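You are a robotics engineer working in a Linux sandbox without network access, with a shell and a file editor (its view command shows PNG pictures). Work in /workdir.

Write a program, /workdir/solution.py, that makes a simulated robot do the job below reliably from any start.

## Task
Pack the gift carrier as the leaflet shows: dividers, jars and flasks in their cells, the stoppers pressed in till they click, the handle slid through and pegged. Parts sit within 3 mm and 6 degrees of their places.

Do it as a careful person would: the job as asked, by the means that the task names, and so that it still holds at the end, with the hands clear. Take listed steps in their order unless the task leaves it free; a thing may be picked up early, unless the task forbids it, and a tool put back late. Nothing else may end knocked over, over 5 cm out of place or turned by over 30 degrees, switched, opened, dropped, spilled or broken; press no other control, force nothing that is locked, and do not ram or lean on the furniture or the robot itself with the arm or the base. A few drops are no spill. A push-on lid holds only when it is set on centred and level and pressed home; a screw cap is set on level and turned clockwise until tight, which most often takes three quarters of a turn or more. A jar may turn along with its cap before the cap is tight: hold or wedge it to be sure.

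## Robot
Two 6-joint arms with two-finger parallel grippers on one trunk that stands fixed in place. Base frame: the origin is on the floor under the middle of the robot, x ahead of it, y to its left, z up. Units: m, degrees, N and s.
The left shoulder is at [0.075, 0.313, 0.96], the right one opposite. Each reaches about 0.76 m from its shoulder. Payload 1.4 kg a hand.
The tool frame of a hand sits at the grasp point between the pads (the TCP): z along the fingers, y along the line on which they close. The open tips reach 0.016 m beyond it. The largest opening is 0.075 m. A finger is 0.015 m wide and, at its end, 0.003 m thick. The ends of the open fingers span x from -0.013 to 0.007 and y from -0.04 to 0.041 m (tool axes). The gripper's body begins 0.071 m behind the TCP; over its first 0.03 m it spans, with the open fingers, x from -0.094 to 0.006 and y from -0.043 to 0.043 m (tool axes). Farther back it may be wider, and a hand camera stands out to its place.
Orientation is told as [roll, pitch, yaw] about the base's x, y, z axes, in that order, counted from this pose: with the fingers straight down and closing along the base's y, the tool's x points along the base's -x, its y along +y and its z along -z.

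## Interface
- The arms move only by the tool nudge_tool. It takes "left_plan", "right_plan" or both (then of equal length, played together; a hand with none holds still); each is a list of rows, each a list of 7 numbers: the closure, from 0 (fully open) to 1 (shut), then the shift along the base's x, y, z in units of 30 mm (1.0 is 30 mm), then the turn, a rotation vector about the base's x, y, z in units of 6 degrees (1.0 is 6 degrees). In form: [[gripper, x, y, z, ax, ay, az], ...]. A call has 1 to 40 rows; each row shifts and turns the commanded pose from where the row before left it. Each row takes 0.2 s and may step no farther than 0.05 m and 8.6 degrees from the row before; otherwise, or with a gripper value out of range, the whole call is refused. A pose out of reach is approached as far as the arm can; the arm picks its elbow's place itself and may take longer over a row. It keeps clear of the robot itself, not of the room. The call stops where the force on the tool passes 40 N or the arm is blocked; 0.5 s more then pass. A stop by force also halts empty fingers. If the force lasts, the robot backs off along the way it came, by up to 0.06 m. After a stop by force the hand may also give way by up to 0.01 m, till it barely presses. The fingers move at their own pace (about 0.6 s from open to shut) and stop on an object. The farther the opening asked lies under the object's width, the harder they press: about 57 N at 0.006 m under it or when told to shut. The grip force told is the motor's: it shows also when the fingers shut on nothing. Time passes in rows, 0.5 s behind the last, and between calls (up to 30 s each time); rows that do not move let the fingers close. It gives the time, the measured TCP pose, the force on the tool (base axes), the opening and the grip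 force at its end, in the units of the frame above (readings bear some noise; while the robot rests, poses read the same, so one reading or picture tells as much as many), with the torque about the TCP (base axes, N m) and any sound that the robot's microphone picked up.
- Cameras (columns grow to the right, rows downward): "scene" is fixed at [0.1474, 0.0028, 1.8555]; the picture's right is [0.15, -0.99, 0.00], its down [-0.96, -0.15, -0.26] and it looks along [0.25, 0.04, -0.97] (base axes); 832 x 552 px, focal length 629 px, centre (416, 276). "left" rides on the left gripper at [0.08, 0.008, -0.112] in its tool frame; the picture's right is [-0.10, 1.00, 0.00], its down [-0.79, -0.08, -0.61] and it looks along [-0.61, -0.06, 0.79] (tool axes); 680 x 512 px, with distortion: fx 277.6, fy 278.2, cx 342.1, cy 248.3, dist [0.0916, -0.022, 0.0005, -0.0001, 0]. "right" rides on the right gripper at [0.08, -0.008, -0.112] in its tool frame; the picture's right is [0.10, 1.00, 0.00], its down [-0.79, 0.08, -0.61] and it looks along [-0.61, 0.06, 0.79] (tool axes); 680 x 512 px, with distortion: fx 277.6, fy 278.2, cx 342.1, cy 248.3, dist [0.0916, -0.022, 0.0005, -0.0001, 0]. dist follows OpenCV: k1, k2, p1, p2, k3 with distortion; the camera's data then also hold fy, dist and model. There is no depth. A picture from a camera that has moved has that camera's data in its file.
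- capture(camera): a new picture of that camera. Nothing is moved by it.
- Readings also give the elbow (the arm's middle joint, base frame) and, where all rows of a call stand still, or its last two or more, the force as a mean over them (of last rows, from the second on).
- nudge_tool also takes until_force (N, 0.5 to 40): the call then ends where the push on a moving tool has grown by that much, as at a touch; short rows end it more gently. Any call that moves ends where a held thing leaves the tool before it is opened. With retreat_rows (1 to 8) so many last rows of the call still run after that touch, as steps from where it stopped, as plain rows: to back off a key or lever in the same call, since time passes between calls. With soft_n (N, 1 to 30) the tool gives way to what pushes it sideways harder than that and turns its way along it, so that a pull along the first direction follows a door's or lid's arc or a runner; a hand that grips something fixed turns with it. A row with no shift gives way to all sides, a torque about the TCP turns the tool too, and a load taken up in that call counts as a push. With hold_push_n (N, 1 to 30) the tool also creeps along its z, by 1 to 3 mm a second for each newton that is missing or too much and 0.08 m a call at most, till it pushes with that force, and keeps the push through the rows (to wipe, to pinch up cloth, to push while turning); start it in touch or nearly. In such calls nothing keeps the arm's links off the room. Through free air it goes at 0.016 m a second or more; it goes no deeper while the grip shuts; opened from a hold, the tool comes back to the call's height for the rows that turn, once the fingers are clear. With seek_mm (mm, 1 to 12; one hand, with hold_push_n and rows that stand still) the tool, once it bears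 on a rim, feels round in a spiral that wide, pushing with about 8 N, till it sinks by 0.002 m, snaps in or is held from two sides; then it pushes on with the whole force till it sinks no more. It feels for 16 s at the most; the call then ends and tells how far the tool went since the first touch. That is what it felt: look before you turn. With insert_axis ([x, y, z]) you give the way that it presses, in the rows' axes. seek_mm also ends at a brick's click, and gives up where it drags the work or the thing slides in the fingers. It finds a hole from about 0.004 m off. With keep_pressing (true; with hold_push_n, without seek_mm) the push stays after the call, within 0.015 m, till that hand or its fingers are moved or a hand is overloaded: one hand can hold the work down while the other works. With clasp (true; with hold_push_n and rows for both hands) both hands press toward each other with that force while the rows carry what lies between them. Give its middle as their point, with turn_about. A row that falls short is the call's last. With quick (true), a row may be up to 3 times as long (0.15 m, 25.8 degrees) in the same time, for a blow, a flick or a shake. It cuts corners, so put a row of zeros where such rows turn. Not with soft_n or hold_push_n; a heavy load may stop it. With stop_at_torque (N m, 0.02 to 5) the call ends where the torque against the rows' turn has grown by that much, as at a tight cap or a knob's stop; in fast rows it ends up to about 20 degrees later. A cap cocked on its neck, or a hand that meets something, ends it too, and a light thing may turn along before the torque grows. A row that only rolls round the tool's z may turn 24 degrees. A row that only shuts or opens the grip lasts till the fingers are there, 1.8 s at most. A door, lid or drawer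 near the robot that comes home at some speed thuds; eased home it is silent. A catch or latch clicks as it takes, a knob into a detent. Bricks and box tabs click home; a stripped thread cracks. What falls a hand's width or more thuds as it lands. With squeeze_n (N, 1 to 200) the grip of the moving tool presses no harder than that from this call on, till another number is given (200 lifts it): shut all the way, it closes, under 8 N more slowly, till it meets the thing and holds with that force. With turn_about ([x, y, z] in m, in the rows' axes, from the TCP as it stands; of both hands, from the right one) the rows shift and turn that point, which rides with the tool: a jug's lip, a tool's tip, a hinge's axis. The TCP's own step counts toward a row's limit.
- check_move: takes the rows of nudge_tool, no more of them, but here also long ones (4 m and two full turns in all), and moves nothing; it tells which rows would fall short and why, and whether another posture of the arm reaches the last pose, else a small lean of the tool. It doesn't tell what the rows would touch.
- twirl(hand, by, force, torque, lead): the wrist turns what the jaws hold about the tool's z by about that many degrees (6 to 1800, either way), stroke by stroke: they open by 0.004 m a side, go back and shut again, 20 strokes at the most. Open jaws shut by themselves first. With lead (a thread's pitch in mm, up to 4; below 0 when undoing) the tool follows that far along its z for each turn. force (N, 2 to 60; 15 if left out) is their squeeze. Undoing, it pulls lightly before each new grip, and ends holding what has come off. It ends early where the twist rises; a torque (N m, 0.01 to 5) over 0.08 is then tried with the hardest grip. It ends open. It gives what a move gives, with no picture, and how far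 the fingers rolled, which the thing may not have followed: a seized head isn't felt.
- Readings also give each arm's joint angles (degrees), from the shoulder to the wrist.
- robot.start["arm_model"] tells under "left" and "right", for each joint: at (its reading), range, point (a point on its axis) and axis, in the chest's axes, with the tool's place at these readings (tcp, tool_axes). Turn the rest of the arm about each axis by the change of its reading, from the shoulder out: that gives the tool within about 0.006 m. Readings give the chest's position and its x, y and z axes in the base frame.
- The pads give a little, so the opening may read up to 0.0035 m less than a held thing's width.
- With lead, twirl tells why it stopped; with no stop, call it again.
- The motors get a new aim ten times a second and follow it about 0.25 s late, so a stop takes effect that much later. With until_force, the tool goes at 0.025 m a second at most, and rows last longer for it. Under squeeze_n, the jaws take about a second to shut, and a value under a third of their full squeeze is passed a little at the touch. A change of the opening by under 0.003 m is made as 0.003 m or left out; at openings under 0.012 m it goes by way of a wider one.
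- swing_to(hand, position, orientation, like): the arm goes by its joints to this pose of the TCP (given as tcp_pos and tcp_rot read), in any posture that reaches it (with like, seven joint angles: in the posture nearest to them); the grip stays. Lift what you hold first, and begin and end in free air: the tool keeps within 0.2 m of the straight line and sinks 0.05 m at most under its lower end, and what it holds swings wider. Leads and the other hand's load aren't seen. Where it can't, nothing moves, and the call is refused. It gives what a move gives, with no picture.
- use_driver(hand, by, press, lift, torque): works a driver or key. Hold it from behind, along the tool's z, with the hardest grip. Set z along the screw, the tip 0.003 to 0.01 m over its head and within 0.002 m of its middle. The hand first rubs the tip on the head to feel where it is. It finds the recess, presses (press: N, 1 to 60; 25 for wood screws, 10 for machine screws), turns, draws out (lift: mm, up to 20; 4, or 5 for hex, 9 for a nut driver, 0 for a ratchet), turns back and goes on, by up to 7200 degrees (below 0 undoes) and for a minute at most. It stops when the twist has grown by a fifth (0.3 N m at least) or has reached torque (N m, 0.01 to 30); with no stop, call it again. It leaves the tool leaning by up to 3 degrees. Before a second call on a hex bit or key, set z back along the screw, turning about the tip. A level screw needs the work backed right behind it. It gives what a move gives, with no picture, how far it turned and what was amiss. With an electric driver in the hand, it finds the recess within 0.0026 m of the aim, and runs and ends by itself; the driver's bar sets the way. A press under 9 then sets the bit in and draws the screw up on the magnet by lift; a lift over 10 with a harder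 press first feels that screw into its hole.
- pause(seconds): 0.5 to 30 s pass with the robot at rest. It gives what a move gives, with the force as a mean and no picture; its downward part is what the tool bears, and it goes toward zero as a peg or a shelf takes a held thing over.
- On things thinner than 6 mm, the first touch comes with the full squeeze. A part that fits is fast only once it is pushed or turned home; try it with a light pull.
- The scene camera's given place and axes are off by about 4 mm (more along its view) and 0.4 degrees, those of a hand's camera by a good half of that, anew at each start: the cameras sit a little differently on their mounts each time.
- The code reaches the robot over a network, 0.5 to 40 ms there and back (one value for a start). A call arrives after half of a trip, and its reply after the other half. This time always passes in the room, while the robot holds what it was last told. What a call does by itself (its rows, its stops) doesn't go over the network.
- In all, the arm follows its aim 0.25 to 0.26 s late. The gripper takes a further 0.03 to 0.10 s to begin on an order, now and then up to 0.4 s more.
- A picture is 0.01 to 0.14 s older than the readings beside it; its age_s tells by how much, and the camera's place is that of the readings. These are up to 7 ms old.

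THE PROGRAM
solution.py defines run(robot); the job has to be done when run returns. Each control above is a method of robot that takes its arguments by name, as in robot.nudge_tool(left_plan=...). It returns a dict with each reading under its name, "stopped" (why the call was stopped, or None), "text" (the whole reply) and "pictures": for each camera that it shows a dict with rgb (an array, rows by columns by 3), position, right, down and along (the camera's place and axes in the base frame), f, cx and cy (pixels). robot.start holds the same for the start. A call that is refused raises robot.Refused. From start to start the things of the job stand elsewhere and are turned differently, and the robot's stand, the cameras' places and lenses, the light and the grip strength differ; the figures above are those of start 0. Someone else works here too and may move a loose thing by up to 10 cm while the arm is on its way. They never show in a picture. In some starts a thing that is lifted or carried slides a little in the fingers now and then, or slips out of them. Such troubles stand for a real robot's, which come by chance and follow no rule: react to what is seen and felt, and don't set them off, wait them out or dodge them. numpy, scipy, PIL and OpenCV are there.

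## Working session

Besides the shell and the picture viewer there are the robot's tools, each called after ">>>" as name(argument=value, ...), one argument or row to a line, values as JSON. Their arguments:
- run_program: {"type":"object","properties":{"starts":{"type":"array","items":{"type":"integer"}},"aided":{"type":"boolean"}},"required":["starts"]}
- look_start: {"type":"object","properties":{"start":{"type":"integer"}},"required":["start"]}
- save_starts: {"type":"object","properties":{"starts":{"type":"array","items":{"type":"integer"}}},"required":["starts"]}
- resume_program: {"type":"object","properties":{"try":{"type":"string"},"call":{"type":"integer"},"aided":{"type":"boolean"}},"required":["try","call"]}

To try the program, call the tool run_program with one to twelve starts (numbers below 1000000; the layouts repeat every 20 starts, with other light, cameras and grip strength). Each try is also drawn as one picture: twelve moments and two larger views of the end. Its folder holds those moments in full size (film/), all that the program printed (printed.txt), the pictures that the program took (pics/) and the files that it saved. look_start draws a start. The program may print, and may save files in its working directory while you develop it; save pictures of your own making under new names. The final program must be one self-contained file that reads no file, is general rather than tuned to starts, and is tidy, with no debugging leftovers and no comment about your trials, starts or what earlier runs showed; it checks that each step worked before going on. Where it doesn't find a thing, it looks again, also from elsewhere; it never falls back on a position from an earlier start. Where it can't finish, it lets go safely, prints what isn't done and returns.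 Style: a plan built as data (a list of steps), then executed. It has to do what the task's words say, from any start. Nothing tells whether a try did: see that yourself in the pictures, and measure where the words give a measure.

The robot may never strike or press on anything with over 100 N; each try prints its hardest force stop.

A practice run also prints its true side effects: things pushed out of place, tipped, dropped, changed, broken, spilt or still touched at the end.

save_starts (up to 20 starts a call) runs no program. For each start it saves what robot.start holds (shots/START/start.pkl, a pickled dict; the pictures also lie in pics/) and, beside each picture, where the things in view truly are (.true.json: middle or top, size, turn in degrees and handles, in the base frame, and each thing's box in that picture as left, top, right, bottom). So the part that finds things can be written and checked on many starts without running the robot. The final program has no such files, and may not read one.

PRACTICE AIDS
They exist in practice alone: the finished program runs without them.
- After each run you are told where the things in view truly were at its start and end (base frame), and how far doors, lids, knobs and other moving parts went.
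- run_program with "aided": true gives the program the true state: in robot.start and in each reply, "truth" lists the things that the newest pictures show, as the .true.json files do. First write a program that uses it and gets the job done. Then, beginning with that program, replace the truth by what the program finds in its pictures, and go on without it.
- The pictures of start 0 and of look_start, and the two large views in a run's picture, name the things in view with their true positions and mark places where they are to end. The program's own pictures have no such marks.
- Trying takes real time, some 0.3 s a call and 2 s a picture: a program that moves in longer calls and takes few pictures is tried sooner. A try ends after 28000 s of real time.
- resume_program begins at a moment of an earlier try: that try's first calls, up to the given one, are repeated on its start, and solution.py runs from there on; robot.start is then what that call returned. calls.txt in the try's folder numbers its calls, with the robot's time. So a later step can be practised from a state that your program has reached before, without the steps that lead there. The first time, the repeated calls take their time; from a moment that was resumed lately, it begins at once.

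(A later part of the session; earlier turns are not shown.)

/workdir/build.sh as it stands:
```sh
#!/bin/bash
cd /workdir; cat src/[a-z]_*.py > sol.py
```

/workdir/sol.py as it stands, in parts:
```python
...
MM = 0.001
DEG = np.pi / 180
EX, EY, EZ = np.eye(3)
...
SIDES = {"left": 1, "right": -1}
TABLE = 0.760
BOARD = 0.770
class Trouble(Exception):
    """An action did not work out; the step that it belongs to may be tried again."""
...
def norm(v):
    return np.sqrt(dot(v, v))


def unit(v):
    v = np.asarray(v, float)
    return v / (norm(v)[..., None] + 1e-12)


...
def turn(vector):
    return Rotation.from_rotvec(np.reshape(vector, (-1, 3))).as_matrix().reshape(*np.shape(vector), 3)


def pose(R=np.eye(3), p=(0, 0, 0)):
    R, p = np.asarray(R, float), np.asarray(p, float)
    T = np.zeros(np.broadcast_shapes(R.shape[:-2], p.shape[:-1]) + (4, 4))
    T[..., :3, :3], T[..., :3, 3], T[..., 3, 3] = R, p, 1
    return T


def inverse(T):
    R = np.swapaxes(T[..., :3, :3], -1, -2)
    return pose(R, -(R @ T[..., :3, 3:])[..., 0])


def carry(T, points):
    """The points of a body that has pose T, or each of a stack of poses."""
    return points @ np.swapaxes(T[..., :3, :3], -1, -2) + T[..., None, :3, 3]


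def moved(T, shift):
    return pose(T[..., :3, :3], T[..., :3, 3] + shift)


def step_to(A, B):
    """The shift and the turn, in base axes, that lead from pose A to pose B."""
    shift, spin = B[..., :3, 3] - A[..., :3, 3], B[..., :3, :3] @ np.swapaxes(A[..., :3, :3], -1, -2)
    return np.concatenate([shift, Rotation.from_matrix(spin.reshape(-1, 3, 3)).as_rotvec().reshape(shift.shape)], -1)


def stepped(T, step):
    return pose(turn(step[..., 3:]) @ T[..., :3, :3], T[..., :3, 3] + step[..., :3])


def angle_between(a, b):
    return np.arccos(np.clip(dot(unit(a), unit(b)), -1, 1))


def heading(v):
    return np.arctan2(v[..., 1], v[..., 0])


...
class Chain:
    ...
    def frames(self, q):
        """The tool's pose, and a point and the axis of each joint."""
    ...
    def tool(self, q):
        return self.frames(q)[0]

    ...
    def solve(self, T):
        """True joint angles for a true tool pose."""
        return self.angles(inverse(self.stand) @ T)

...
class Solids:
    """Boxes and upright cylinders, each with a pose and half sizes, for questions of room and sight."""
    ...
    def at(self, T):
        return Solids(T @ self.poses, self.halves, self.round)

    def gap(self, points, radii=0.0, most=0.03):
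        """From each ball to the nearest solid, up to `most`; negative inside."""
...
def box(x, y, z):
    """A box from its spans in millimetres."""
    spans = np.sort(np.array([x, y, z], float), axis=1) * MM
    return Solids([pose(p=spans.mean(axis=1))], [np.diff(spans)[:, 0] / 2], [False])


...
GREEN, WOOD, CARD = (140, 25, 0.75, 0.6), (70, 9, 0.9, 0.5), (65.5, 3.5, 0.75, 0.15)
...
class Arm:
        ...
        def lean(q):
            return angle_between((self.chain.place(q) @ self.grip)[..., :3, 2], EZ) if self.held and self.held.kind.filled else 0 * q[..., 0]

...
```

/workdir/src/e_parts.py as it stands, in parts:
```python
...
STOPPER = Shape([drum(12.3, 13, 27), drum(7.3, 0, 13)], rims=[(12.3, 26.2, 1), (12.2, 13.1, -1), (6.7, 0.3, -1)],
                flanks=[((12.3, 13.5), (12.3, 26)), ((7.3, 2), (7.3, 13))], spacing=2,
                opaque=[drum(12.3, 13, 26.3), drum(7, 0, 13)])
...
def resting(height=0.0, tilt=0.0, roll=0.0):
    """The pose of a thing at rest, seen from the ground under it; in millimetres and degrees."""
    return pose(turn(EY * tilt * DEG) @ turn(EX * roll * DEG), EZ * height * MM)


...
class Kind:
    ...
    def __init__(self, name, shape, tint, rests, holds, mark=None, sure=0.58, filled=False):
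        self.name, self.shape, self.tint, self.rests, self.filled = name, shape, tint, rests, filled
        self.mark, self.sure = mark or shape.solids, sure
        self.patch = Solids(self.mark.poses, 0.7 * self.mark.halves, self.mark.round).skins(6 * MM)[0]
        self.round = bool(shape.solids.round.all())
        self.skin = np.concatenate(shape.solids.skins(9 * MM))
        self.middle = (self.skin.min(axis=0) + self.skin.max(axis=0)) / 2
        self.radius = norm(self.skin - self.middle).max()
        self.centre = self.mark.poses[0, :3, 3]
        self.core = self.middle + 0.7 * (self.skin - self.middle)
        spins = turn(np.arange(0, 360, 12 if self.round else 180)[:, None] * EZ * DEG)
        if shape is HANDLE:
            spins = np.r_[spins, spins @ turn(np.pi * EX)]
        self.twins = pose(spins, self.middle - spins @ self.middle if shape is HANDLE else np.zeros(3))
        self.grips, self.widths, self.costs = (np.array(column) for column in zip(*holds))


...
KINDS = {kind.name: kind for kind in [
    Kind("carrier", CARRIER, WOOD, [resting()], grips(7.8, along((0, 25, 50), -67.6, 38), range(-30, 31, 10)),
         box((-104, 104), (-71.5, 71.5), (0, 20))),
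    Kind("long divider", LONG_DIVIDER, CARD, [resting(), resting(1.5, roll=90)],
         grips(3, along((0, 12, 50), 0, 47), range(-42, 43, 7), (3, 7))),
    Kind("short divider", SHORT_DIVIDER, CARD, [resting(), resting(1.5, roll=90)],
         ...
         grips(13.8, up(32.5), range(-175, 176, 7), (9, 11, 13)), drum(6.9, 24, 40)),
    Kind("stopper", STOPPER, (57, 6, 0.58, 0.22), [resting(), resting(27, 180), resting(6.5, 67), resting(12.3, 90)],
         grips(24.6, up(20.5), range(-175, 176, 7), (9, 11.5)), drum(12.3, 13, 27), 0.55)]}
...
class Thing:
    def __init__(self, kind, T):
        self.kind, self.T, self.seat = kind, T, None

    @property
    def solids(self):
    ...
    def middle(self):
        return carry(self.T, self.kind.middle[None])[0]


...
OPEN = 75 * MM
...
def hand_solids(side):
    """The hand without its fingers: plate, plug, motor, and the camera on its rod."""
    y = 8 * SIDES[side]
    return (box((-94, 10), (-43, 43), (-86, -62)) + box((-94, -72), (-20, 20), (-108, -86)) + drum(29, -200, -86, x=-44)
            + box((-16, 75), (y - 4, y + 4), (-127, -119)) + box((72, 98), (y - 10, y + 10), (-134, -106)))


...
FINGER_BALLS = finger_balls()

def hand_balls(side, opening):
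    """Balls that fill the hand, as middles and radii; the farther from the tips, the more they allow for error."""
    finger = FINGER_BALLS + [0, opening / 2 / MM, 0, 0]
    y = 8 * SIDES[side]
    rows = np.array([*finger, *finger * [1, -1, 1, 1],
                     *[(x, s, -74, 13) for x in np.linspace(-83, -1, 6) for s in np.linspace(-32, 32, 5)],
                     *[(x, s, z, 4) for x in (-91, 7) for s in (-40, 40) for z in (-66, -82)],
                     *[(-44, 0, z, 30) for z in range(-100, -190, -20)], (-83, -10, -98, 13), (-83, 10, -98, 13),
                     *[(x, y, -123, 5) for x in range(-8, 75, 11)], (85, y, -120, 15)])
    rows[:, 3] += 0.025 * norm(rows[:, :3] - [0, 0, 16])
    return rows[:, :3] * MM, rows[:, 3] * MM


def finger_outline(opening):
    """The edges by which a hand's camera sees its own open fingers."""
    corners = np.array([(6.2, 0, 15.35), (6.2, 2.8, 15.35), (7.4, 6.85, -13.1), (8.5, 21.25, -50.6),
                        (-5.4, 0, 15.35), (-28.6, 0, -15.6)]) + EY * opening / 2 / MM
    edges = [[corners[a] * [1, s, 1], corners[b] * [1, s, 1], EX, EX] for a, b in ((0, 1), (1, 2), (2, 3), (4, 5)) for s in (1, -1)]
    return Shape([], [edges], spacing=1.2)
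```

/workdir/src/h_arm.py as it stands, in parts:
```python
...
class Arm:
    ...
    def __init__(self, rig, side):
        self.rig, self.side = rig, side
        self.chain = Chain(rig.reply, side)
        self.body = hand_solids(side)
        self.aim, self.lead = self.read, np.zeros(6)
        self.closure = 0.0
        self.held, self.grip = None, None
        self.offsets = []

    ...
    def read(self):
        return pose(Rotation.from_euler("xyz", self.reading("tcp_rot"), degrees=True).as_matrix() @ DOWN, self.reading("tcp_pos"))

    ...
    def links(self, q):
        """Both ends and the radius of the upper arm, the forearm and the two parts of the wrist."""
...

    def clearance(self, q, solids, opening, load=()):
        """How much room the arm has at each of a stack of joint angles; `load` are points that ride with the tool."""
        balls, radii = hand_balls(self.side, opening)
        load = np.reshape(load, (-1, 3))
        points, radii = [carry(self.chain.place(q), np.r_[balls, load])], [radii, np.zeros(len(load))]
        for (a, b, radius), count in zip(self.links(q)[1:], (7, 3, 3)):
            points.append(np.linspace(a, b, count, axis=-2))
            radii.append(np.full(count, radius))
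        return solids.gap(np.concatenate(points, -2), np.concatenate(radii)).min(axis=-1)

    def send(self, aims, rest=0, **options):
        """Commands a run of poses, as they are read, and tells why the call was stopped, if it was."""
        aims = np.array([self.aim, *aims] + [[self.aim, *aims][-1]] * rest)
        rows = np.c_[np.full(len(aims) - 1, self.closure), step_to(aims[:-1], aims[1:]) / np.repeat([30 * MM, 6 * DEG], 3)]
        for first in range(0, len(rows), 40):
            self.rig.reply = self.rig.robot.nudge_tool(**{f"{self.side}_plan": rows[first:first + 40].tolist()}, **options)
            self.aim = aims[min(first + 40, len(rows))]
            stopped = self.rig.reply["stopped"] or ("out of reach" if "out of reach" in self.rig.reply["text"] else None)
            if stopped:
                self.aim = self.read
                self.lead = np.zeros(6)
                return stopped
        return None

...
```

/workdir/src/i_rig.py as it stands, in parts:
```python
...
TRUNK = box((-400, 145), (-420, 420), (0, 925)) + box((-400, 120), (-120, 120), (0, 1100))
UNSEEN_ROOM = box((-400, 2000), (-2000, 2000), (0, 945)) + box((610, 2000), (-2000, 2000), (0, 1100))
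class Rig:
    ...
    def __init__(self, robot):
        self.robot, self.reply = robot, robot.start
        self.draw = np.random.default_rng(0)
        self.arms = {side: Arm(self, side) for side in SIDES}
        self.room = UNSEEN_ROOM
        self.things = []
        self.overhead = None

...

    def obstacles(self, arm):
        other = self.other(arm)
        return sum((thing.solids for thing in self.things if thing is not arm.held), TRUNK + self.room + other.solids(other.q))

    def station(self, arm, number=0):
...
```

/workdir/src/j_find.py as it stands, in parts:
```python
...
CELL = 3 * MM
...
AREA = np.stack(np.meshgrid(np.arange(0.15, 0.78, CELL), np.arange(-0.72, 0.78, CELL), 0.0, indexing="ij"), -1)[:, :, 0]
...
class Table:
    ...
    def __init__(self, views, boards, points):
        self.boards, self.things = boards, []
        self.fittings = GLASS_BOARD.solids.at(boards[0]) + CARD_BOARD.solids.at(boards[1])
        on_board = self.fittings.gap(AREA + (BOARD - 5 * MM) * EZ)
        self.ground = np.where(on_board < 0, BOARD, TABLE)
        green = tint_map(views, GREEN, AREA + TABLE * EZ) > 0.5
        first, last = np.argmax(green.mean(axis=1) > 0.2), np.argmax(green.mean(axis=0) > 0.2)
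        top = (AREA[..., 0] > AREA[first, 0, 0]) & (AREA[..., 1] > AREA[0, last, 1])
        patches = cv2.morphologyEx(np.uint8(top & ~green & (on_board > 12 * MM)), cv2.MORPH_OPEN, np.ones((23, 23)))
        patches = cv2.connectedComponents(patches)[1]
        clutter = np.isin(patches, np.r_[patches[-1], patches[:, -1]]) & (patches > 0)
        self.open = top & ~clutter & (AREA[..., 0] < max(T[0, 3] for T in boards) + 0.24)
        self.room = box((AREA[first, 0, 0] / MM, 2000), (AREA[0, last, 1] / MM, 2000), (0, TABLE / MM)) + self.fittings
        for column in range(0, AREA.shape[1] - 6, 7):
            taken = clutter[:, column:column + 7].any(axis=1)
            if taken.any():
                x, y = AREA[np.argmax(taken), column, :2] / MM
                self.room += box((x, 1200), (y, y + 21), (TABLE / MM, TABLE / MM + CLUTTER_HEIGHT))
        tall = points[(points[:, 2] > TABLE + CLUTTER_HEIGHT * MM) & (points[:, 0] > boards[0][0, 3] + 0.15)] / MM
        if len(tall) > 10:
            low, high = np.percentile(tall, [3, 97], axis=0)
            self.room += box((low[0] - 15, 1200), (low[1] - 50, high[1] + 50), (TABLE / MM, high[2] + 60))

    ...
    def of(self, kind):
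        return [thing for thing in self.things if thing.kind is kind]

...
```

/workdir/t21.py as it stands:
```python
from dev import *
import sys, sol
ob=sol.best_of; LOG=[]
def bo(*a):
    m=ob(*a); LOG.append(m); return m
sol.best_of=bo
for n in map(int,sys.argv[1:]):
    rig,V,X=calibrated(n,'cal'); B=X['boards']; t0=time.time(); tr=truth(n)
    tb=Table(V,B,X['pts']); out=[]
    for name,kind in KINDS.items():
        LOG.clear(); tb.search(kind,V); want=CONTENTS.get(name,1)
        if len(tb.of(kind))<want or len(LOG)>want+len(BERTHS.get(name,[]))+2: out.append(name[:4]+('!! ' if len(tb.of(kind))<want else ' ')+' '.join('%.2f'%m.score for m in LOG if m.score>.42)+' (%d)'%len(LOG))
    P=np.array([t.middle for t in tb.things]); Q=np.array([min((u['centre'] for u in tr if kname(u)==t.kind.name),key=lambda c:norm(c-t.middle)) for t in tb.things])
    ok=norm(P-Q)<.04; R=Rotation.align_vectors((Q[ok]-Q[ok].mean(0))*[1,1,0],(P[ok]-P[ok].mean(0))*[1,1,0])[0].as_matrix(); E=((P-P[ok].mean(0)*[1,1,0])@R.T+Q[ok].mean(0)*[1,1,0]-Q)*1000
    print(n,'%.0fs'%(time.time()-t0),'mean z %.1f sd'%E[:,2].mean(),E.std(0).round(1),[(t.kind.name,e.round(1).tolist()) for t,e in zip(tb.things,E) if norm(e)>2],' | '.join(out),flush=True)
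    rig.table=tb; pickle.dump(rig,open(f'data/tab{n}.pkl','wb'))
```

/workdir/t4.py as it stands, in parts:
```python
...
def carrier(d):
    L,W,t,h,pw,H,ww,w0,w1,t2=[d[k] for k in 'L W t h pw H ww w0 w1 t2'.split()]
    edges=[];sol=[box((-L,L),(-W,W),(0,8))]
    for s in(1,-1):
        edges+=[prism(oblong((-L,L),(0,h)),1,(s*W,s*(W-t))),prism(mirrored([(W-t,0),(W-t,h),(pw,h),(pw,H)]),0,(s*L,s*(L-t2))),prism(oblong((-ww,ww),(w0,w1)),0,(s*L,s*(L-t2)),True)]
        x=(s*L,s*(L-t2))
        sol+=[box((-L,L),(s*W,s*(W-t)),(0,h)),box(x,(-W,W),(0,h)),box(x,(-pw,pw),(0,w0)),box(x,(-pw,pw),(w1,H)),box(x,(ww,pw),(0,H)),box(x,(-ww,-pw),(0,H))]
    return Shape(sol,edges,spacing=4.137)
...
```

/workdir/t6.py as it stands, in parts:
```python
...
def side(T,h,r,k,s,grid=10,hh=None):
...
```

View /workdir/v/m.png

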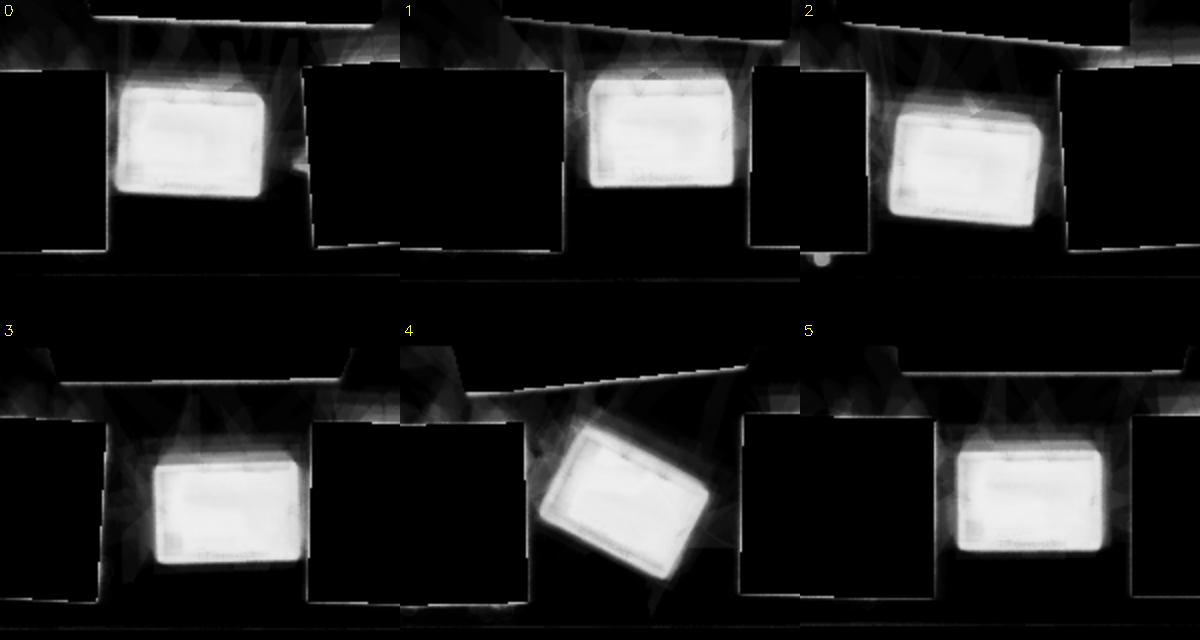

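```bash
cd /workdir && export OMP_NUM_THREADS=1; (python t21.py 0 1 2 3 4 5 6 7 8 9 > a.txt 2>&1 &  python t21.py 10 11 12 13 14 15 16 17 18 19 > b.txt 2>&1; wait); cat a.txt b.txt | cut -d' ' -f1,2,10- | tr '\n' ';'
cat > src/k_plan.py <<'EOF'
# ---------------------------------------------------------------- choosing grips

BACK_OFF = 45 * MM
PLAY = 7 * MM


class Stand:
    """A pose at which a thing is taken or left. It comes and goes along `way`, and may be let go `short` of it."""

    def __init__(self, T, way, short=(0,)):
        self.T, self.way, self.short = T, np.asarray(way, float), short


def backed(tools, distance):
    return tools @ pose(p=-distance * EZ)


def comfort(arm, tools, widths, way, around, own):
    """What it costs an arm to have its hand at each of a stack of poses on a thing, which moves along `way`.

    The hand has to be clear of the solids `around`, and of the thing's `own` while it is open.
    """
    cost, live = np.zeros(len(tools)), np.arange(len(tools))
    stages = [(tools, 0, around), (tools, 1, around + own), (backed(tools, BACK_OFF / 2), 1, around + own),
              (backed(tools, BACK_OFF), 1, around + own), (moved(tools, way / 3), 0, around), (moved(tools, way), 0, around)]
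    angles = np.array([arm.chain.solve(stage[0]) for stage in stages])
    slack = arm.chain.slack(angles).min(axis=0)
    near_axis = norm(arm.chain.frames(angles[0])[1][:, 4, :2] - arm.chain.base[:2])
    live = live[(slack > 2 * DEG) & (near_axis > 0.11)]
    room = np.full(len(tools), 30 * MM)
    for q, (_, is_open, solids) in zip(angles, stages):
        balls = arm.balls(q[live], np.minimum(widths[live] + 2 * PLAY * is_open, OPEN))
        room[live] = np.minimum(room[live], solids.gap(*balls, most=12 * MM).min(axis=-1, initial=1))
        live = live[room[live] > 0]
    cost[:] = np.inf
    cost[live] = (3 * np.exp(-room[live] / (2 * MM)) + 2 * np.exp(-slack[live] / (6 * DEG))
                  + 0.8 * angle_between(tools[live, :3, 2], -EZ) ** 2 + 0.3 * (angles[0, live, 4:] ** 2) @ [1, 0.3])
    return cost


def prospects(rig, arm, thing, stand, grips=None):
    """For each way to hold a thing at a stand: the least cost for an arm, and the tool's pose that has it."""
    kind, around = thing.kind, rig.surroundings(thing)
    grips, widths = grips or (kind.grips, kind.widths)
    costs, tools = [], []
    for rank, short in enumerate(stand.short):
        T = moved(stand.T, unit(stand.way) * short * MM)
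        poses = T @ kind.twins @ grips[:, None]
        cost = np.full(poses.shape[:2], np.inf)
        upright = poses[..., 2, 2] < 0
        cost[upright] = rank + comfort(arm, poses[upright], np.broadcast_to(widths[:, None], cost.shape)[upright],
                                       stand.way - unit(stand.way) * short * MM, around, kind.shape.solids.at(T))
        costs.append(cost)
        tools.append(poses)
    costs, tools = np.concatenate(costs, 1), np.concatenate(tools, 1)
    return costs.min(axis=1), tools[np.arange(len(grips)), costs.argmin(axis=1)]


def free_spots(rig, thing, count):
    """Places on the table or a board, well apart, where a thing has room and the arms reach it."""
    table = rig.table
    taken = (table.solids(thing) + table.fittings).gap(AREA + (table.ground + 6 * MM)[..., None] * EZ, most=6 * MM) < 3 * MM
    level = cv2.morphologyEx(np.uint8(table.ground < BOARD), cv2.MORPH_GRADIENT, np.ones((3, 3))) == 0
    room = cv2.distanceTransform(np.uint8(table.open & level & ~taken), cv2.DIST_L2, 5) * CELL
    reach = np.min([np.abs(norm(AREA[..., :2] - arm.chain.base[:2]) - 0.37) for arm in rig.arms.values()], axis=0)
    worth = np.where(room > min(thing.kind.radius, 30 * MM) + 6 * MM, np.minimum(room, 70 * MM) - 0.3 * reach, -1)
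    for _ in range(count):
        cell = np.unravel_index(worth.argmax(), worth.shape)
        if worth[cell] > -1:
            yield AREA[cell] + table.ground[cell] * EZ, room[cell]
        worth[norm(AREA - AREA[cell]) < 0.09] = -1


def stopovers(rig, thing):
    """Stands at which a thing can be put down to be taken anew, each with a cost."""
    kind = thing.kind
    for place, room in free_spots(rig, thing, 7):
        for rest in kind.stopovers:
            upright = kind.round and rest[2, 2] > 0.9
            for yaw in [0] if upright else np.arange(0, 360 if kind.round else 180, 30) * DEG:
                T = pose(turn(yaw * EZ), place) @ moved(rest, -carry(rest, kind.middle[None])[0] * [1, 1, 0])
                if upright or room > kind.radius + 4 * MM:
                    yield Stand(T, 40 * MM * EZ), 2 + 4 * (kind.filled and not upright) + 2 * np.exp(-room / (40 * MM))


def first_leg(rig, thing, goal):
    """The arm, the grip, the tool's pose and the stand for the first leg of the cheapest way to bring a thing to its goal."""
    stands, tolls, arms = [Stand(thing.T, rig.way_out(thing)), goal], [0, 0], list(rig.arms.values())
    found = []
    for more in ([], stopovers(rig, thing)):
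        for stand, toll in more:
            stands.append(stand)
            tolls.append(toll)
        found += [[prospects(rig, arm, thing, stand) for arm in arms] for stand in stands[len(found):]]
        costs = np.array([[cost for cost, _ in each] for each in found])
        costs[0] += thing.handicap
        legs = (costs[:, None] + costs + thing.kind.costs).reshape(len(stands), len(stands), -1)
        total, before = dijkstra(legs.min(axis=2) + np.array(tolls)[:, None] + 0.1, indices=1, return_predecessors=True)
        if total[0] < 9:
            break
    if before[0] < 0:
        raise Trouble(f"no way to handle the {thing.kind.name}")
    arm, grip = np.unravel_index(legs[0, before[0]].argmin(), costs.shape[1:])
    return arms[arm], grip, found[0][arm][1][grip], stands[before[0]], total[0], found[before[0]][arm][1][grip]


def berth_for_carrier(rig, carrier):
    """The pose, square and near the robot, to which the carrier can be slid, or its own if that is as good."""
    table = rig.table
    around = table.solids(carrier) + table.fittings
    outline = carrier.kind.skin[(carrier.kind.skin[:, 2] < 30 * MM) & (np.abs(carrier.kind.skin[:, :2]) > [0.1, 0.07]).any(axis=1)]
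    x, y, yaw = np.meshgrid(np.arange(0.30, 0.5, 0.01), carrier.T[1, 3] + np.arange(-0.06, 0.061, 0.006), np.arange(-105, -74, 5) * DEG)
    poses = np.r_[carrier.T[None], pose(turn(yaw.reshape(-1, 1) * EZ), np.c_[x.ravel(), y.ravel(), np.full(x.size, TABLE)])]
    poses = poses[(poses[:, 0, 3] > table.edge + 0.1) | (np.arange(len(poses)) == 0)]
    gaps = around.gap(carry(poses, outline[::3])).min(axis=1)
    cost = (((poses[:, 0, 3] - 0.36) / 0.04) ** 2 + (poses[:, 1, 3] / 0.15) ** 2 + ((heading(poses[:, :3, 0]) / DEG + 90) / 8) ** 2
            + 6 * np.exp(-gaps / (8 * MM)))
    cost[0] -= 1.5
    for k in np.argsort(cost):
        passed = stepped(carrier.T, step_to(carrier.T, poses[k]) * np.linspace(0, 1, 12)[:, None])
        if k == 0 or around.gap(carry(passed, outline)).min() > min(6 * MM, gaps[0] - 2 * MM):
            return poses[k] if k else None


EOF
python - <<'EOF'
s=open('src/j_find.py').read()
s=s.replace("        self.open = top &","        self.edge = AREA[first, 0, 0]\n        self.open = top &").replace("box((AREA[first, 0, 0] / MM, 2000)","box((self.edge / MM, 2000)")
if not s.endswith('\n\n\n'): s=s.rstrip('\n')+'\n\n\n'
open('src/j_find.py','w').write(s)
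s=open('src/e_parts.py').read()
s=s.replace("        self.kind, self.T, self.seat = kind, T, None\n","        self.kind, self.T, self.seat = kind, T, None\n        self.handicap = np.zeros((2, len(kind.grips)))\n")
s=s.replace("        self.grips, self.widths, self.costs =","        self.stopovers = rests[:1] + rests[1:2] * filled\n        self.grips, self.widths, self.costs =")
s=s.replace("[resting(), resting(27, 180), resting(6.5, 67), resting(12.3, 90)]","[resting(), resting(6.5, 67), resting(27, 180), resting(12.3, 90)]").replace("rests[:1] + rests[1:2] * filled","rests[:2] if filled or shape is STOPPER else rests[:1]")
a=s.index('def hand_balls('); b=s.index('def finger_outline')
s=s[:a]+'''def hand_balls(side):
    """Balls that fill the shut hand: middles, radii, and how they move as it opens.

    The farther from the tips, the more they allow for error.
    """
    y = 8 * SIDES[side]
    rows = np.array([*FINGER_BALLS, *FINGER_BALLS * [1, -1, 1, 1],
                     *[(x, s, -74, 13) for x in np.linspace(-83, -1, 6) for s in np.linspace(-32, 32, 5)],
                     *[(x, s, z, 4) for x in (-91, 7) for s in (-40, 40) for z in (-66, -82)],
                     *[(-44, 0, z, 30) for z in range(-100, -190, -20)], (-83, -10, -98, 13), (-83, 10, -98, 13),
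                     *[(x, y, -123, 5) for x in range(-8, 75, 11)], (85, y, -120, 15)])
    rows[:, 3] += 0.025 * norm(rows[:, :3] - [0, 0, 16])
    moving = np.arange(len(rows)) < 2 * len(FINGER_BALLS)
    return rows[:, :3] * MM, rows[:, 3] * MM, np.outer(np.sign(rows[:, 1]) * moving / 2, EY)


'''+s[b:]
open('src/e_parts.py','w').write(s)
s=open('src/h_arm.py').read()
a=s.index('    def clearance('); b=s.index('    def send(')
s=s[:a]+'''    def balls(self, q, opening, load=()):
        """Middles and radii of balls that fill the arm at a stack of joint angles; `load` are points that ride with the tool."""
        middles, radii, spread = self.hand
        T, load = self.chain.place(q), np.reshape(load, (-1, 3))
        points, radii = [carry(T, middles + np.multiply.outer(opening, spread)), carry(T, load)], [radii, np.zeros(len(load))]
        for (a, b, radius), count in zip(self.links(q)[1:], (7, 3, 3)):
            points.append(np.linspace(a, b, count, axis=-2))
            radii.append(np.full(count, radius))
        return np.concatenate(points, -2), np.concatenate(radii)

    def clearance(self, q, solids, opening, load=()):
        return solids.gap(*self.balls(q, opening, load)).min(axis=-1)

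'''+s[b:]
s=s.replace("self.body = hand_solids(side)","self.body, self.hand = hand_solids(side), hand_balls(side)")
open('src/h_arm.py','w').write(s)
s=open('src/i_rig.py').read()
s=s.replace('''        self.room = UNSEEN_ROOM
        self.things = []
''','''        self.table = None
''')
s=s.replace('''    def obstacles(self, arm):
        other = self.other(arm)
        return sum((thing.solids for thing in self.things if thing is not arm.held), TRUNK + self.room + other.solids(other.q))
''','''    def surroundings(self, *but):
        return TRUNK + (self.table.room + self.table.solids(*but) if self.table else UNSEEN_ROOM)

    def obstacles(self, arm):
        other = self.other(arm)
        return self.surroundings(arm.held) + other.solids(other.q)

    def way_out(self, thing):
        """How far a thing is lifted to be free of what stands round it."""
        return EZ * (35 if thing.kind.radius < 30 * MM else 45) * MM
''')
open('src/i_rig.py','w').write(s)
EOF
./build.sh
cat > t25.py <<'EOF'
from dev import *
import sys
def P(x,y,z,yaw=0): return pose(turn(EZ*yaw*DEG),np.array([x,y,z])*MM)
STEPS=[('long divider',P(0,0,5),(0,0,60),(0,15,28))]+[('short divider',P(x,0,5,90),(0,0,68),(0,12)) for x in(-32.5,32.5)]+[('flask',P(x,32.5,5),(0,0,68),(0,)) for x in(65,0,-65)]+[('stopper',P(x,32.5,107),(0,0,25),(0,5)) for x in(65,0,-65)]
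STEPS+=[(k,P(x,-32.5,5),(0,0,68),(0,)) for k,x in(('apricot jar',65),('plum butter jar',0),('ajvar jar',-65))]+[('handle',P(0,0,141),(250,0,0),(0,))]+[('peg',P(x,0,135),(0,0,36),(0,7,13)) for x in(-116,116)]
def load(n):
    rig=pickle.load(open(f'data/tab{n}.pkl','rb')); tb=rig.table; tb.edge=tb.room.poses[0,0,3]-tb.room.halves[0,0]
    tb.things=[Thing(KINDS[t.kind.name],t.T) for t in tb.things]
    for a in rig.arms.values(): a.hand=hand_balls(a.side)
    return rig,tb
def tilt(T): return angle_between(T[:3,2],-EZ)/DEG
if __name__=='__main__':
  for n in map(int,sys.argv[1:]):
    rig,tb=load(n); car=tb.of(KINDS['carrier'])[0]; t0=time.time(); B=berth_for_carrier(rig,car); out=[]
    if B is not None:
        try: a,g,T,st,c,T2=first_leg(rig,car,Stand(B,EZ*.001)); out.append('C%s%.1f'%(a.side[0],c))
        except Trouble: out.append('C!!')
        car.T=B
    for name,seat,way,short in STEPS:
        goal=Stand(car.T@seat,car.T[:3,:3]@np.array(way)*MM,short)
        th=min((t for t in tb.of(KINDS[name]) if t.seat is None),key=lambda t:norm(t.T[:3,3]-car.T[:3,3])); s=name[:2]
        try:
            for k in range(4):
                a,g,T,st,c,T2=first_leg(rig,th,goal); s+=('%.0f'%c if k==0 else '>')+a.side[0].upper()+'%.0f/%.0f'%(tilt(T),tilt(T2)); th.T=st.T
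                if st is goal: break
        except Trouble: s+='!!!'
        th.T=goal.T; th.seat=seat; out.append(s)
    print(n,'%.0fs'%(time.time()-t0),(car.T[:2,3]*1000).round(),round(heading(car.T[:3,0])/DEG),*out,flush=True)
EOF
python t25.py 0 2
```

```text
0 12s [] ;1 13s [] ;2 12s [] ;3 14s [] flas 0.55 0.55 0.55 (6);4 19s [] apri 0.68 (11);5 13s [] ;6 14s [] ;7 16s [] ;8 16s [] ;9 18s [] flas 0.62 0.60 0.61 (7);10 14s [] peg 0.79 0.74 (7);11 13s [] ;12 13s [] ;13 12s [] ;14 14s [] ;15 13s [] ;16 13s [] ;17 17s [] ;18 15s [] ;19 15s [] ;0 4s [410.  85.] -90 Cl0.6 lo!!! sh1R21/21 sh1R21/21 fl1L14/14 fl1L14/14 fl2L7/7 st2L25/21 st2L3/0 st2L26/28 ap1L28/28 pl1L8/7 aj1L7/7 ha2R30/30 pe!!! pe4R21/70
2 6s [360.   1.] -90 Cl0.4 lo2R7/7 sh1R7/7 sh1R7/7 fl1L35/35 fl1L14/14 fl11L14/14>L42/49 st5L5/4>L25/42 st2L34/35 st1L7/7 ap1L28/28 pl1L14/14 aj1L7/7 ha1R15/15 pe6R5/84 pe5R35/56
```

```bash
cd /workdir && export OMP_NUM_THREADS=1; python - <<'EOF'
s=open('src/k_plan.py').read()
a=s.index('class Stand:'); b=s.index('def backed(')
s=s[:a]+'''class Stand:
    """A pose at which a thing is taken or left; it comes and goes along `way`.

    `choices` are the poses that will do for the hand, each worse than the one before: a thing may be let go some
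    millimetres `short` of its place, and a card may be taken `askew` by some degrees, for it gives in its rack.
    """

    def __init__(self, T, way, short=(), askew=()):
        self.T, self.way = T, np.asarray(way, float)
        hinge = pose(p=47 * MM * EZ)
        self.choices = ([T] + [moved(T, unit(way) * each * MM) for each in short]
                        + [T @ hinge @ pose(turn(EX * each * DEG)) @ inverse(hinge) for each in askew])


'''+s[b:]
s=s.replace('''    for rank, short in enumerate(stand.short):
        T = moved(stand.T, unit(stand.way) * short * MM)
''','''    for rank, T in enumerate(stand.choices):
''').replace("stand.way - unit(stand.way) * short * MM, around","stand.way + stand.T[:3, 3] - T[:3, 3], around")
s=s.replace("stands, tolls, arms = [Stand(thing.T, rig.way_out(thing)), goal]","stands, tolls, arms = [Stand(thing.T, rig.way_out(thing), askew=askew), goal]")
s=s.replace('''to its goal."""
''','''to its goal."""
    askew = np.array([5, 10, 15]) * np.sign(thing.T[0, 1]) if thing.kind.tint is CARD else ()
''')
open('src/k_plan.py','w').write(s)
EOF
./build.sh; sed -i 's/(0,15,28)/(15,28)/; s/(0,12))/(12,))/; s/(0,5))/(5,))/; s/(0,7,13)/(7,13)/; s/,(0,))/,())/g' t25.py
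(python t25.py 0 1 2 3 4 5 6 7 8 9 > a.txt 2>&1 &  python t25.py 10 11 12 13 14 15 16 17 18 19 > b.txt 2>&1; wait); cat a.txt b.txt | sed -E 's/ (sh|fl|st|ap|pl|aj)[0-2][LR][0-9]+\/[0-9]+( |$)/\2/g; s/ (sh|fl|st|ap|pl|aj)[0-2][LR][0-9]+\/[0-9]+( |$)/\2/g;s/ (sh|fl|st|ap|pl|aj)[0-2][LR][0-9]+\/[0-9]+( |$)/\2/g; s/ (sh|fl|st|ap|pl|aj)[0-2][LR][0-9]+\/[0-9]+( |$)/\2/g'
```

```text
0 4s [410.  85.] -90 Cl0.6 lo4R12/7 ha2R30/30 pe!!! pe4R21/70
1 7s [410.  -4.] -85 Cl0.6 lo4R12/7 st!!! ha1R7/7 pe3L36/35 pe!!!
2 6s [360.   1.] -90 Cl0.4 lo2R7/7 fl11L14/14>L42/49 st5L5/4>L25/42 ha1R15/15 pe6R5/84 pe5R35/56
3 2s [360.   2.] -90 Cl0.4 lo2R0/0 ha1R15/15 pe6R29/63 pe4R33/56
4 5s [360.  16.] -90 Cr0.6 lo2R1/0 ha1R15/15 pe!!! pe5R36/56
5 2s [400. -54.] -90 Cl0.6 lo4R17/14 ha1R4/7 pe5R12/77 pe6R15/84
6 10s [360.  57.] -90 Cl0.5 lo2R7/7 fl11L18/14>L24/70 st!!! pl10L2/1>L36/56 ha1R30/30 pe5R19/70 pe10R16/84
7 6s [410. -46.] -90 Cl0.7 lo3R15/14 pl10L3/1>L27/63 ha1R15/15 pe12R14/8>R13/77 pe4R27/63
8 2s [410.  30.] -90 Cl0.7 lo3R9/7 ha1R30/30 pe6R24/70 pe5R34/56
9 4s [360.  26.] -90 Cl0.5 lo3R9/7 pl7L16/77>L7/7 ha1R30/30 pe6R13/77 pe4R21/70
10 7s [360.  29.] -90 Cl0.5 lo2R7/7 st!!! ha1R15/15 pe!!! pe5R35/56
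11 2s [360. -45.] -90 Cl0.5 lo2R7/7 ha1R15/15 pe5R42/49 pe4R23/70
12 4s [390.   7.] -90 Cl0.5 lo3R7/7 st13L25/87>L15/77 ha1R7/7 pe6R44/49 pe3R34/56
13 2s [360. 111.] -90 Cl0.5 lo2R7/7 ha1R30/30 pe2L8/7 pe4R33/56
14 4s [400.   3.] -90 Cl0.6 lo4R9/7 ha1R24/30 pe!!! pe5R28/63
15 7s [360.  27.] -90 Cl0.5 lo2R0/0 fl11L12/0>L24/70 pl7L17/77>L14/14 ha1R15/15 pe!!! pe5R29/63
16 2s [360.  32.] -90 Cl0.5 lo2R7/7 ha1R30/30 pe5R23/70 pe4R28/63
17 2s [410. 129.] -90 Cl0.6 lo6R17/14 sh3L42/42 fl3L47/49 pl4L37/77 ha2R30/30 pe5R33/56 pe4R4/84
18 2s [360.  60.] -90 Cl0.5 lo2R7/7 ha1R30/30 pe4L48/49 pe4R37/56
19 4s [410.  -8.] -90 Cl0.6 lo3R5/0 ha1R15/15 pe!!! pe5R35/56
```

```bash
cd /workdir && export OMP_NUM_THREADS=1; python - <<'EOF'
s=open('src/k_plan.py').read()
a=s.index('    reach = np.min('); b=s.index('def stopovers(')
s=s[:a]+'''    reach = np.array([np.abs(norm(AREA[..., :2] - arm.chain.base[:2]) - 0.37) for arm in rig.arms.values()])
    size = thing.kind.radius
    worth = np.where(room > min(size, 30 * MM) + 6 * MM, np.minimum(room, size + 20 * MM), -9)
    for number in range(count):
        cell = np.unravel_index(np.argmax(worth - 0.3 * [*reach, reach.max(axis=0)][number % 3]), worth.shape)
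        if worth[cell] > 0:
            yield AREA[cell] + table.ground[cell] * EZ, room[cell]
        worth[norm(AREA - AREA[cell]) < 2 * size + 10 * MM] = -9


'''+s[b:]
s=s.replace("free_spots(rig, thing, 7)","free_spots(rig, thing, 9)")
open('src/k_plan.py','w').write(s)
s=open('src/e_parts.py').read()
s=s.replace("rests[:2] if filled or shape is STOPPER else rests[:1]","rests[:2 if filled else 1] + [resting(12.3, 90), resting(20.8, 110)] * (shape is STOPPER)")
open('src/e_parts.py','w').write(s)
EOF
./build.sh; (python t25.py 0 1 4 6 > a.txt 2>&1 &  python t25.py 10 14 15 19 > b.txt 2>&1; wait); cat a.txt b.txt | sed -E 's/ (sh|fl|st|ap|pl|aj)[0-2][LR][0-9]+\/[0-9]+( |$)/\2/g; s/ (sh|fl|st|ap|pl|aj)[0-2][LR][0-9]+\/[0-9]+( |$)/\2/g;s/ (sh|fl|st|ap|pl|aj)[0-2][LR][0-9]+\/[0-9]+( |$)/\2/g; s/ (sh|fl|st|ap|pl|aj)[0-2][LR][0-9]+\/[0-9]+( |$)/\2/g'
cat > t26.py <<'EOF'
from t25 import *
for n,name in ((1,'stopper'),(6,'stopper'),(10,'stopper'),(1,'peg')):
    rig,tb=load(n); k=KINDS[name]
    for th in tb.of(k):
        if th.T[2,2]>.9 and name=='stopper': continue
        print(n,name,th.T[:3,3],th.T[:3,2])
        for a in rig.arms.values():
            c,T=prospects(rig,a,th,Stand(th.T,rig.way_out(th))); lean=np.arctan2(-k.grips[:,0,2],-k.grips[:,2,2])/DEG
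            print('  ',a.side,' '.join('%.0f:%.1f'%(l,c[abs(lean-l)<1].min()) for l in np.unique(lean.round()) if c[abs(lean-l)<1].min()<99))
EOF
python t26.py
```

```text
0 6s [410.  85.] -90 Cl0.6 lo4R12/7 ha2R30/30 pe!!! pe4R21/70
1 20s [410.  -4.] -85 Cl0.6 lo4R12/7 st12L6/65>L9/9>L33/77 ha1R7/7 pe3L36/35 pe!!!
4 7s [360.  16.] -90 Cr0.6 lo2R1/0 ha1R15/15 pe!!! pe5R36/56
6 19s [360.  57.] -90 Cl0.5 lo2R7/7 fl11L18/14>L24/70 st11L49/23>L33/77 pl10L2/1>L36/56 ha1R30/30 pe5R19/70 pe10R16/84
10 13s [360.  29.] -90 Cl0.5 lo2R7/7 st!!! ha1R15/15 pe!!! pe5R35/56
14 6s [400.   3.] -90 Cl0.6 lo4R9/7 ha1R24/30 pe!!! pe5R28/63
15 11s [360.  27.] -90 Cl0.5 lo2R0/0 fl11L15/18>R35/56 pl7L17/77>L14/14 ha1R15/15 pe!!! pe5R29/63
19 6s [410.  -8.] -90 Cl0.6 lo3R5/0 ha1R15/15 pe!!! pe5R35/56
1 stopper [0.35 0.13 0.79] [ 0.01 -0.02 -1.  ]
   left -175:1.0 -168:1.5 -161:2.1 -154:3.0 126:3.6 133:3.2 140:2.8 147:2.4 154:2.0 161:1.6 168:1.3 175:1.0
   right -175:1.9 126:3.7 133:3.2 140:2.8 147:2.3 154:1.9 161:1.6
6 stopper [0.33 0.19 0.79] [ 0.01 -0.03 -1.  ]
   left -175:1.5 -168:2.1 -161:2.7 133:3.3 140:2.9
   right 
10 stopper [0.24 0.29 0.77] [-0.89  0.13  0.43]
   left 
   right 
1 peg [ 0.38 -0.23  0.77] [-0.01  0.02  1.  ]
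   left -63:1.7 -56:1.5 -49:1.2 -42:1.0 -35:1.2
   right -77:3.1 -70:2.5 -63:2.1 -56:1.7 -49:1.4 -42:1.1 -35:0.8 -28:0.6 -21:0.4 -14:0.3 -7:0.2 -0:0.2 7:0.3 14:0.5 21:0.7 28:0.9 35:1.3 42:1.7
1 peg [ 0.41 -0.3   0.78] [ 0.34 -0.94 -0.02]
   left 
   right 
```

```bash
cd /workdir && export OMP_NUM_THREADS=1; cat > t26.py <<'EOF'
from t25 import *
def show(rig,th,st):
    k=th.kind
    for a in rig.arms.values():
        c,T=prospects(rig,a,th,st); lean=np.arctan2(-k.grips[:,0,2],-k.grips[:,2,2])/DEG
        print('  ',a.side,' '.join('%.0f:%.1f'%(l,c[abs(lean-l)<1].min()) for l in np.unique(lean.round()) if c[abs(lean-l)<1].min()<99))
def why(rig,th,a):
    k=th.kind; P=(th.T@k.twins@k.grips[:,None]).reshape(-1,4,4); P=P[P[:,2,2]<-.5]; q=a.chain.solve(P); ok=a.chain.slack(q)>2*DEG; q=q[ok]; P=P[ok]; print('reach',ok.sum())
    tb=rig.table; b=a.balls(q,np.full(len(q),k.widths[0]+14*MM))
    G=np.array([s.gap(*b).min(-1) for s in (TRUNK,Solids(tb.room.poses[:1],tb.room.halves[:1],[False]),tb.fittings,tb.solids(th),th.solids)]).T*1000
    for i in np.argsort(-G.min(1))[:4]: print(G[i].round(1),tilt(P[i]).round(),(q[i]/DEG).round())
if __name__=='__main__':
    rig,tb=load(10); th=[t for t in tb.of(KINDS['stopper']) if t.T[2,2]<.9][0]; why(rig,th,rig.arms['left']); print(tb.edge,tb.boards[0][:3,3])
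    rig,tb=load(1); th=[t for t in tb.of(KINDS['peg']) if t.T[2,2]<.9][0]; why(rig,th,rig.arms['right']); print(inverse(tb.boards[1])@th.T)
    rig,tb=load(4); car=tb.of(KINDS['carrier'])[0]; car.T=berth_for_carrier(rig,car)
    for name,seat,way,short in STEPS[:-2]:
        th=[t for t in tb.of(KINDS[name]) if t.seat is None][0]; th.seat=seat; th.T=car.T@seat
    th=tb.of(KINDS['peg'])[0]; name,seat,way,short=STEPS[-2]; show(rig,th,Stand(car.T@seat,np.array(way)*MM,short))
    print(list(free_spots(rig,th,9)))
    S=list(stopovers(rig,th)); 
    for st,_ in S[24:36:3]: print(st.T[:3,3],st.T[:3,2]); show(rig,th,st)
EOF
python t26.py
```

```text
reach 247
[-1.   3.4  6.3  3.6  6.8] 23.0 [-17. -69. 125.  49.  19.  -3.]
[-1.3  1.1  4.   3.4  6.8] 23.0 [-17. -68. 125.  48.  19.  -3.]
[ 6.4  6.7  7.5 -5.2  6.8] 13.0 [  1. -70. 124.  50.  -1.   9.]
[ 7.2  2.9  4.  -5.4  6.8] 19.0 [  9. -67. 121.  52. -10.  15.]
0.20999999999999996 [0.39 0.31 0.77]
reach 493
[30.   9.3 -3.2 -2.9  6.8] 30.0 [  5. -47.  80.  61. -30.  72.]
[30.  10.6 -3.2 -2.6  6.9] 14.0 [   2.  -44.   73.   75.    3. -109.]
[30.   9.7 -2.4 -3.3  6.9] 24.0 [  2. -46.  77.  64. -24.  70.]
[30.   6.2 -3.3 -1.5  6.8] 32.0 [-22. -46.  89.  45.  31.  45.]
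[[-0.02 -0.25  0.97  0.03]
 [-0.01  0.97  0.25 -0.08]
 [-1.   -0.   -0.02  0.01]
 [ 0.    0.    0.    1.  ]]
   left -84:3.0 -77:2.9 -70:2.5 -63:2.1 -56:1.8 -49:1.5 -42:1.3 -35:1.0 -28:1.0 -21:1.3 -14:1.8 -7:2.2 -0:1.2 7:0.9 14:0.9 21:1.0 28:1.2 35:1.4 42:1.8 49:2.2 56:2.4 63:2.8 70:3.6 77:4.7
   right -84:5.4 -77:3.9 -70:3.6 -63:3.3 -56:3.0 -49:2.2 -42:1.8 -35:1.6 -28:1.4 28:3.7 35:3.9 42:4.3
[(array([0.43, 0.25, 0.77]), np.float32(0.045)), (array([ 0.38, -0.49,  0.76]), np.float32(0.045)), (array([0.47, 0.  , 0.76]), np.float32(0.042)), (array([0.43, 0.35, 0.77]), np.float32(0.084)), (array([ 0.41, -0.45,  0.76]), np.float32(0.042)), (array([0.29, 0.16, 0.76]), np.float32(0.036)), (array([0.3 , 0.58, 0.76]), np.float32(0.048)), (array([ 0.4 , -0.23,  0.77]), np.float32(0.042)), (array([ 0.47, -0.05,  0.76]), np.float32(0.042))]
[0.45 0.   0.77] [1. 0. 0.]
   left 
   right 
[ 0.47 -0.02  0.77] [0. 1. 0.]
   left -77:2.5 49:1.8 56:1.5 63:1.1 70:0.9 77:0.8
   right -133:1.9 -126:1.5 -119:1.2 -112:0.9 -105:0.7 -98:1.4
[0.49 0.   0.77] [-1.  0.  0.]
   left 
   right 
[0.47 0.02 0.77] [-0. -1.  0.]
   left -133:1.9 -126:1.5 -119:1.2 -112:1.0 -105:1.2
   right -70:2.7 -63:2.9 49:1.8 56:1.4 63:1.1 70:0.9 77:0.7 84:0.6
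```

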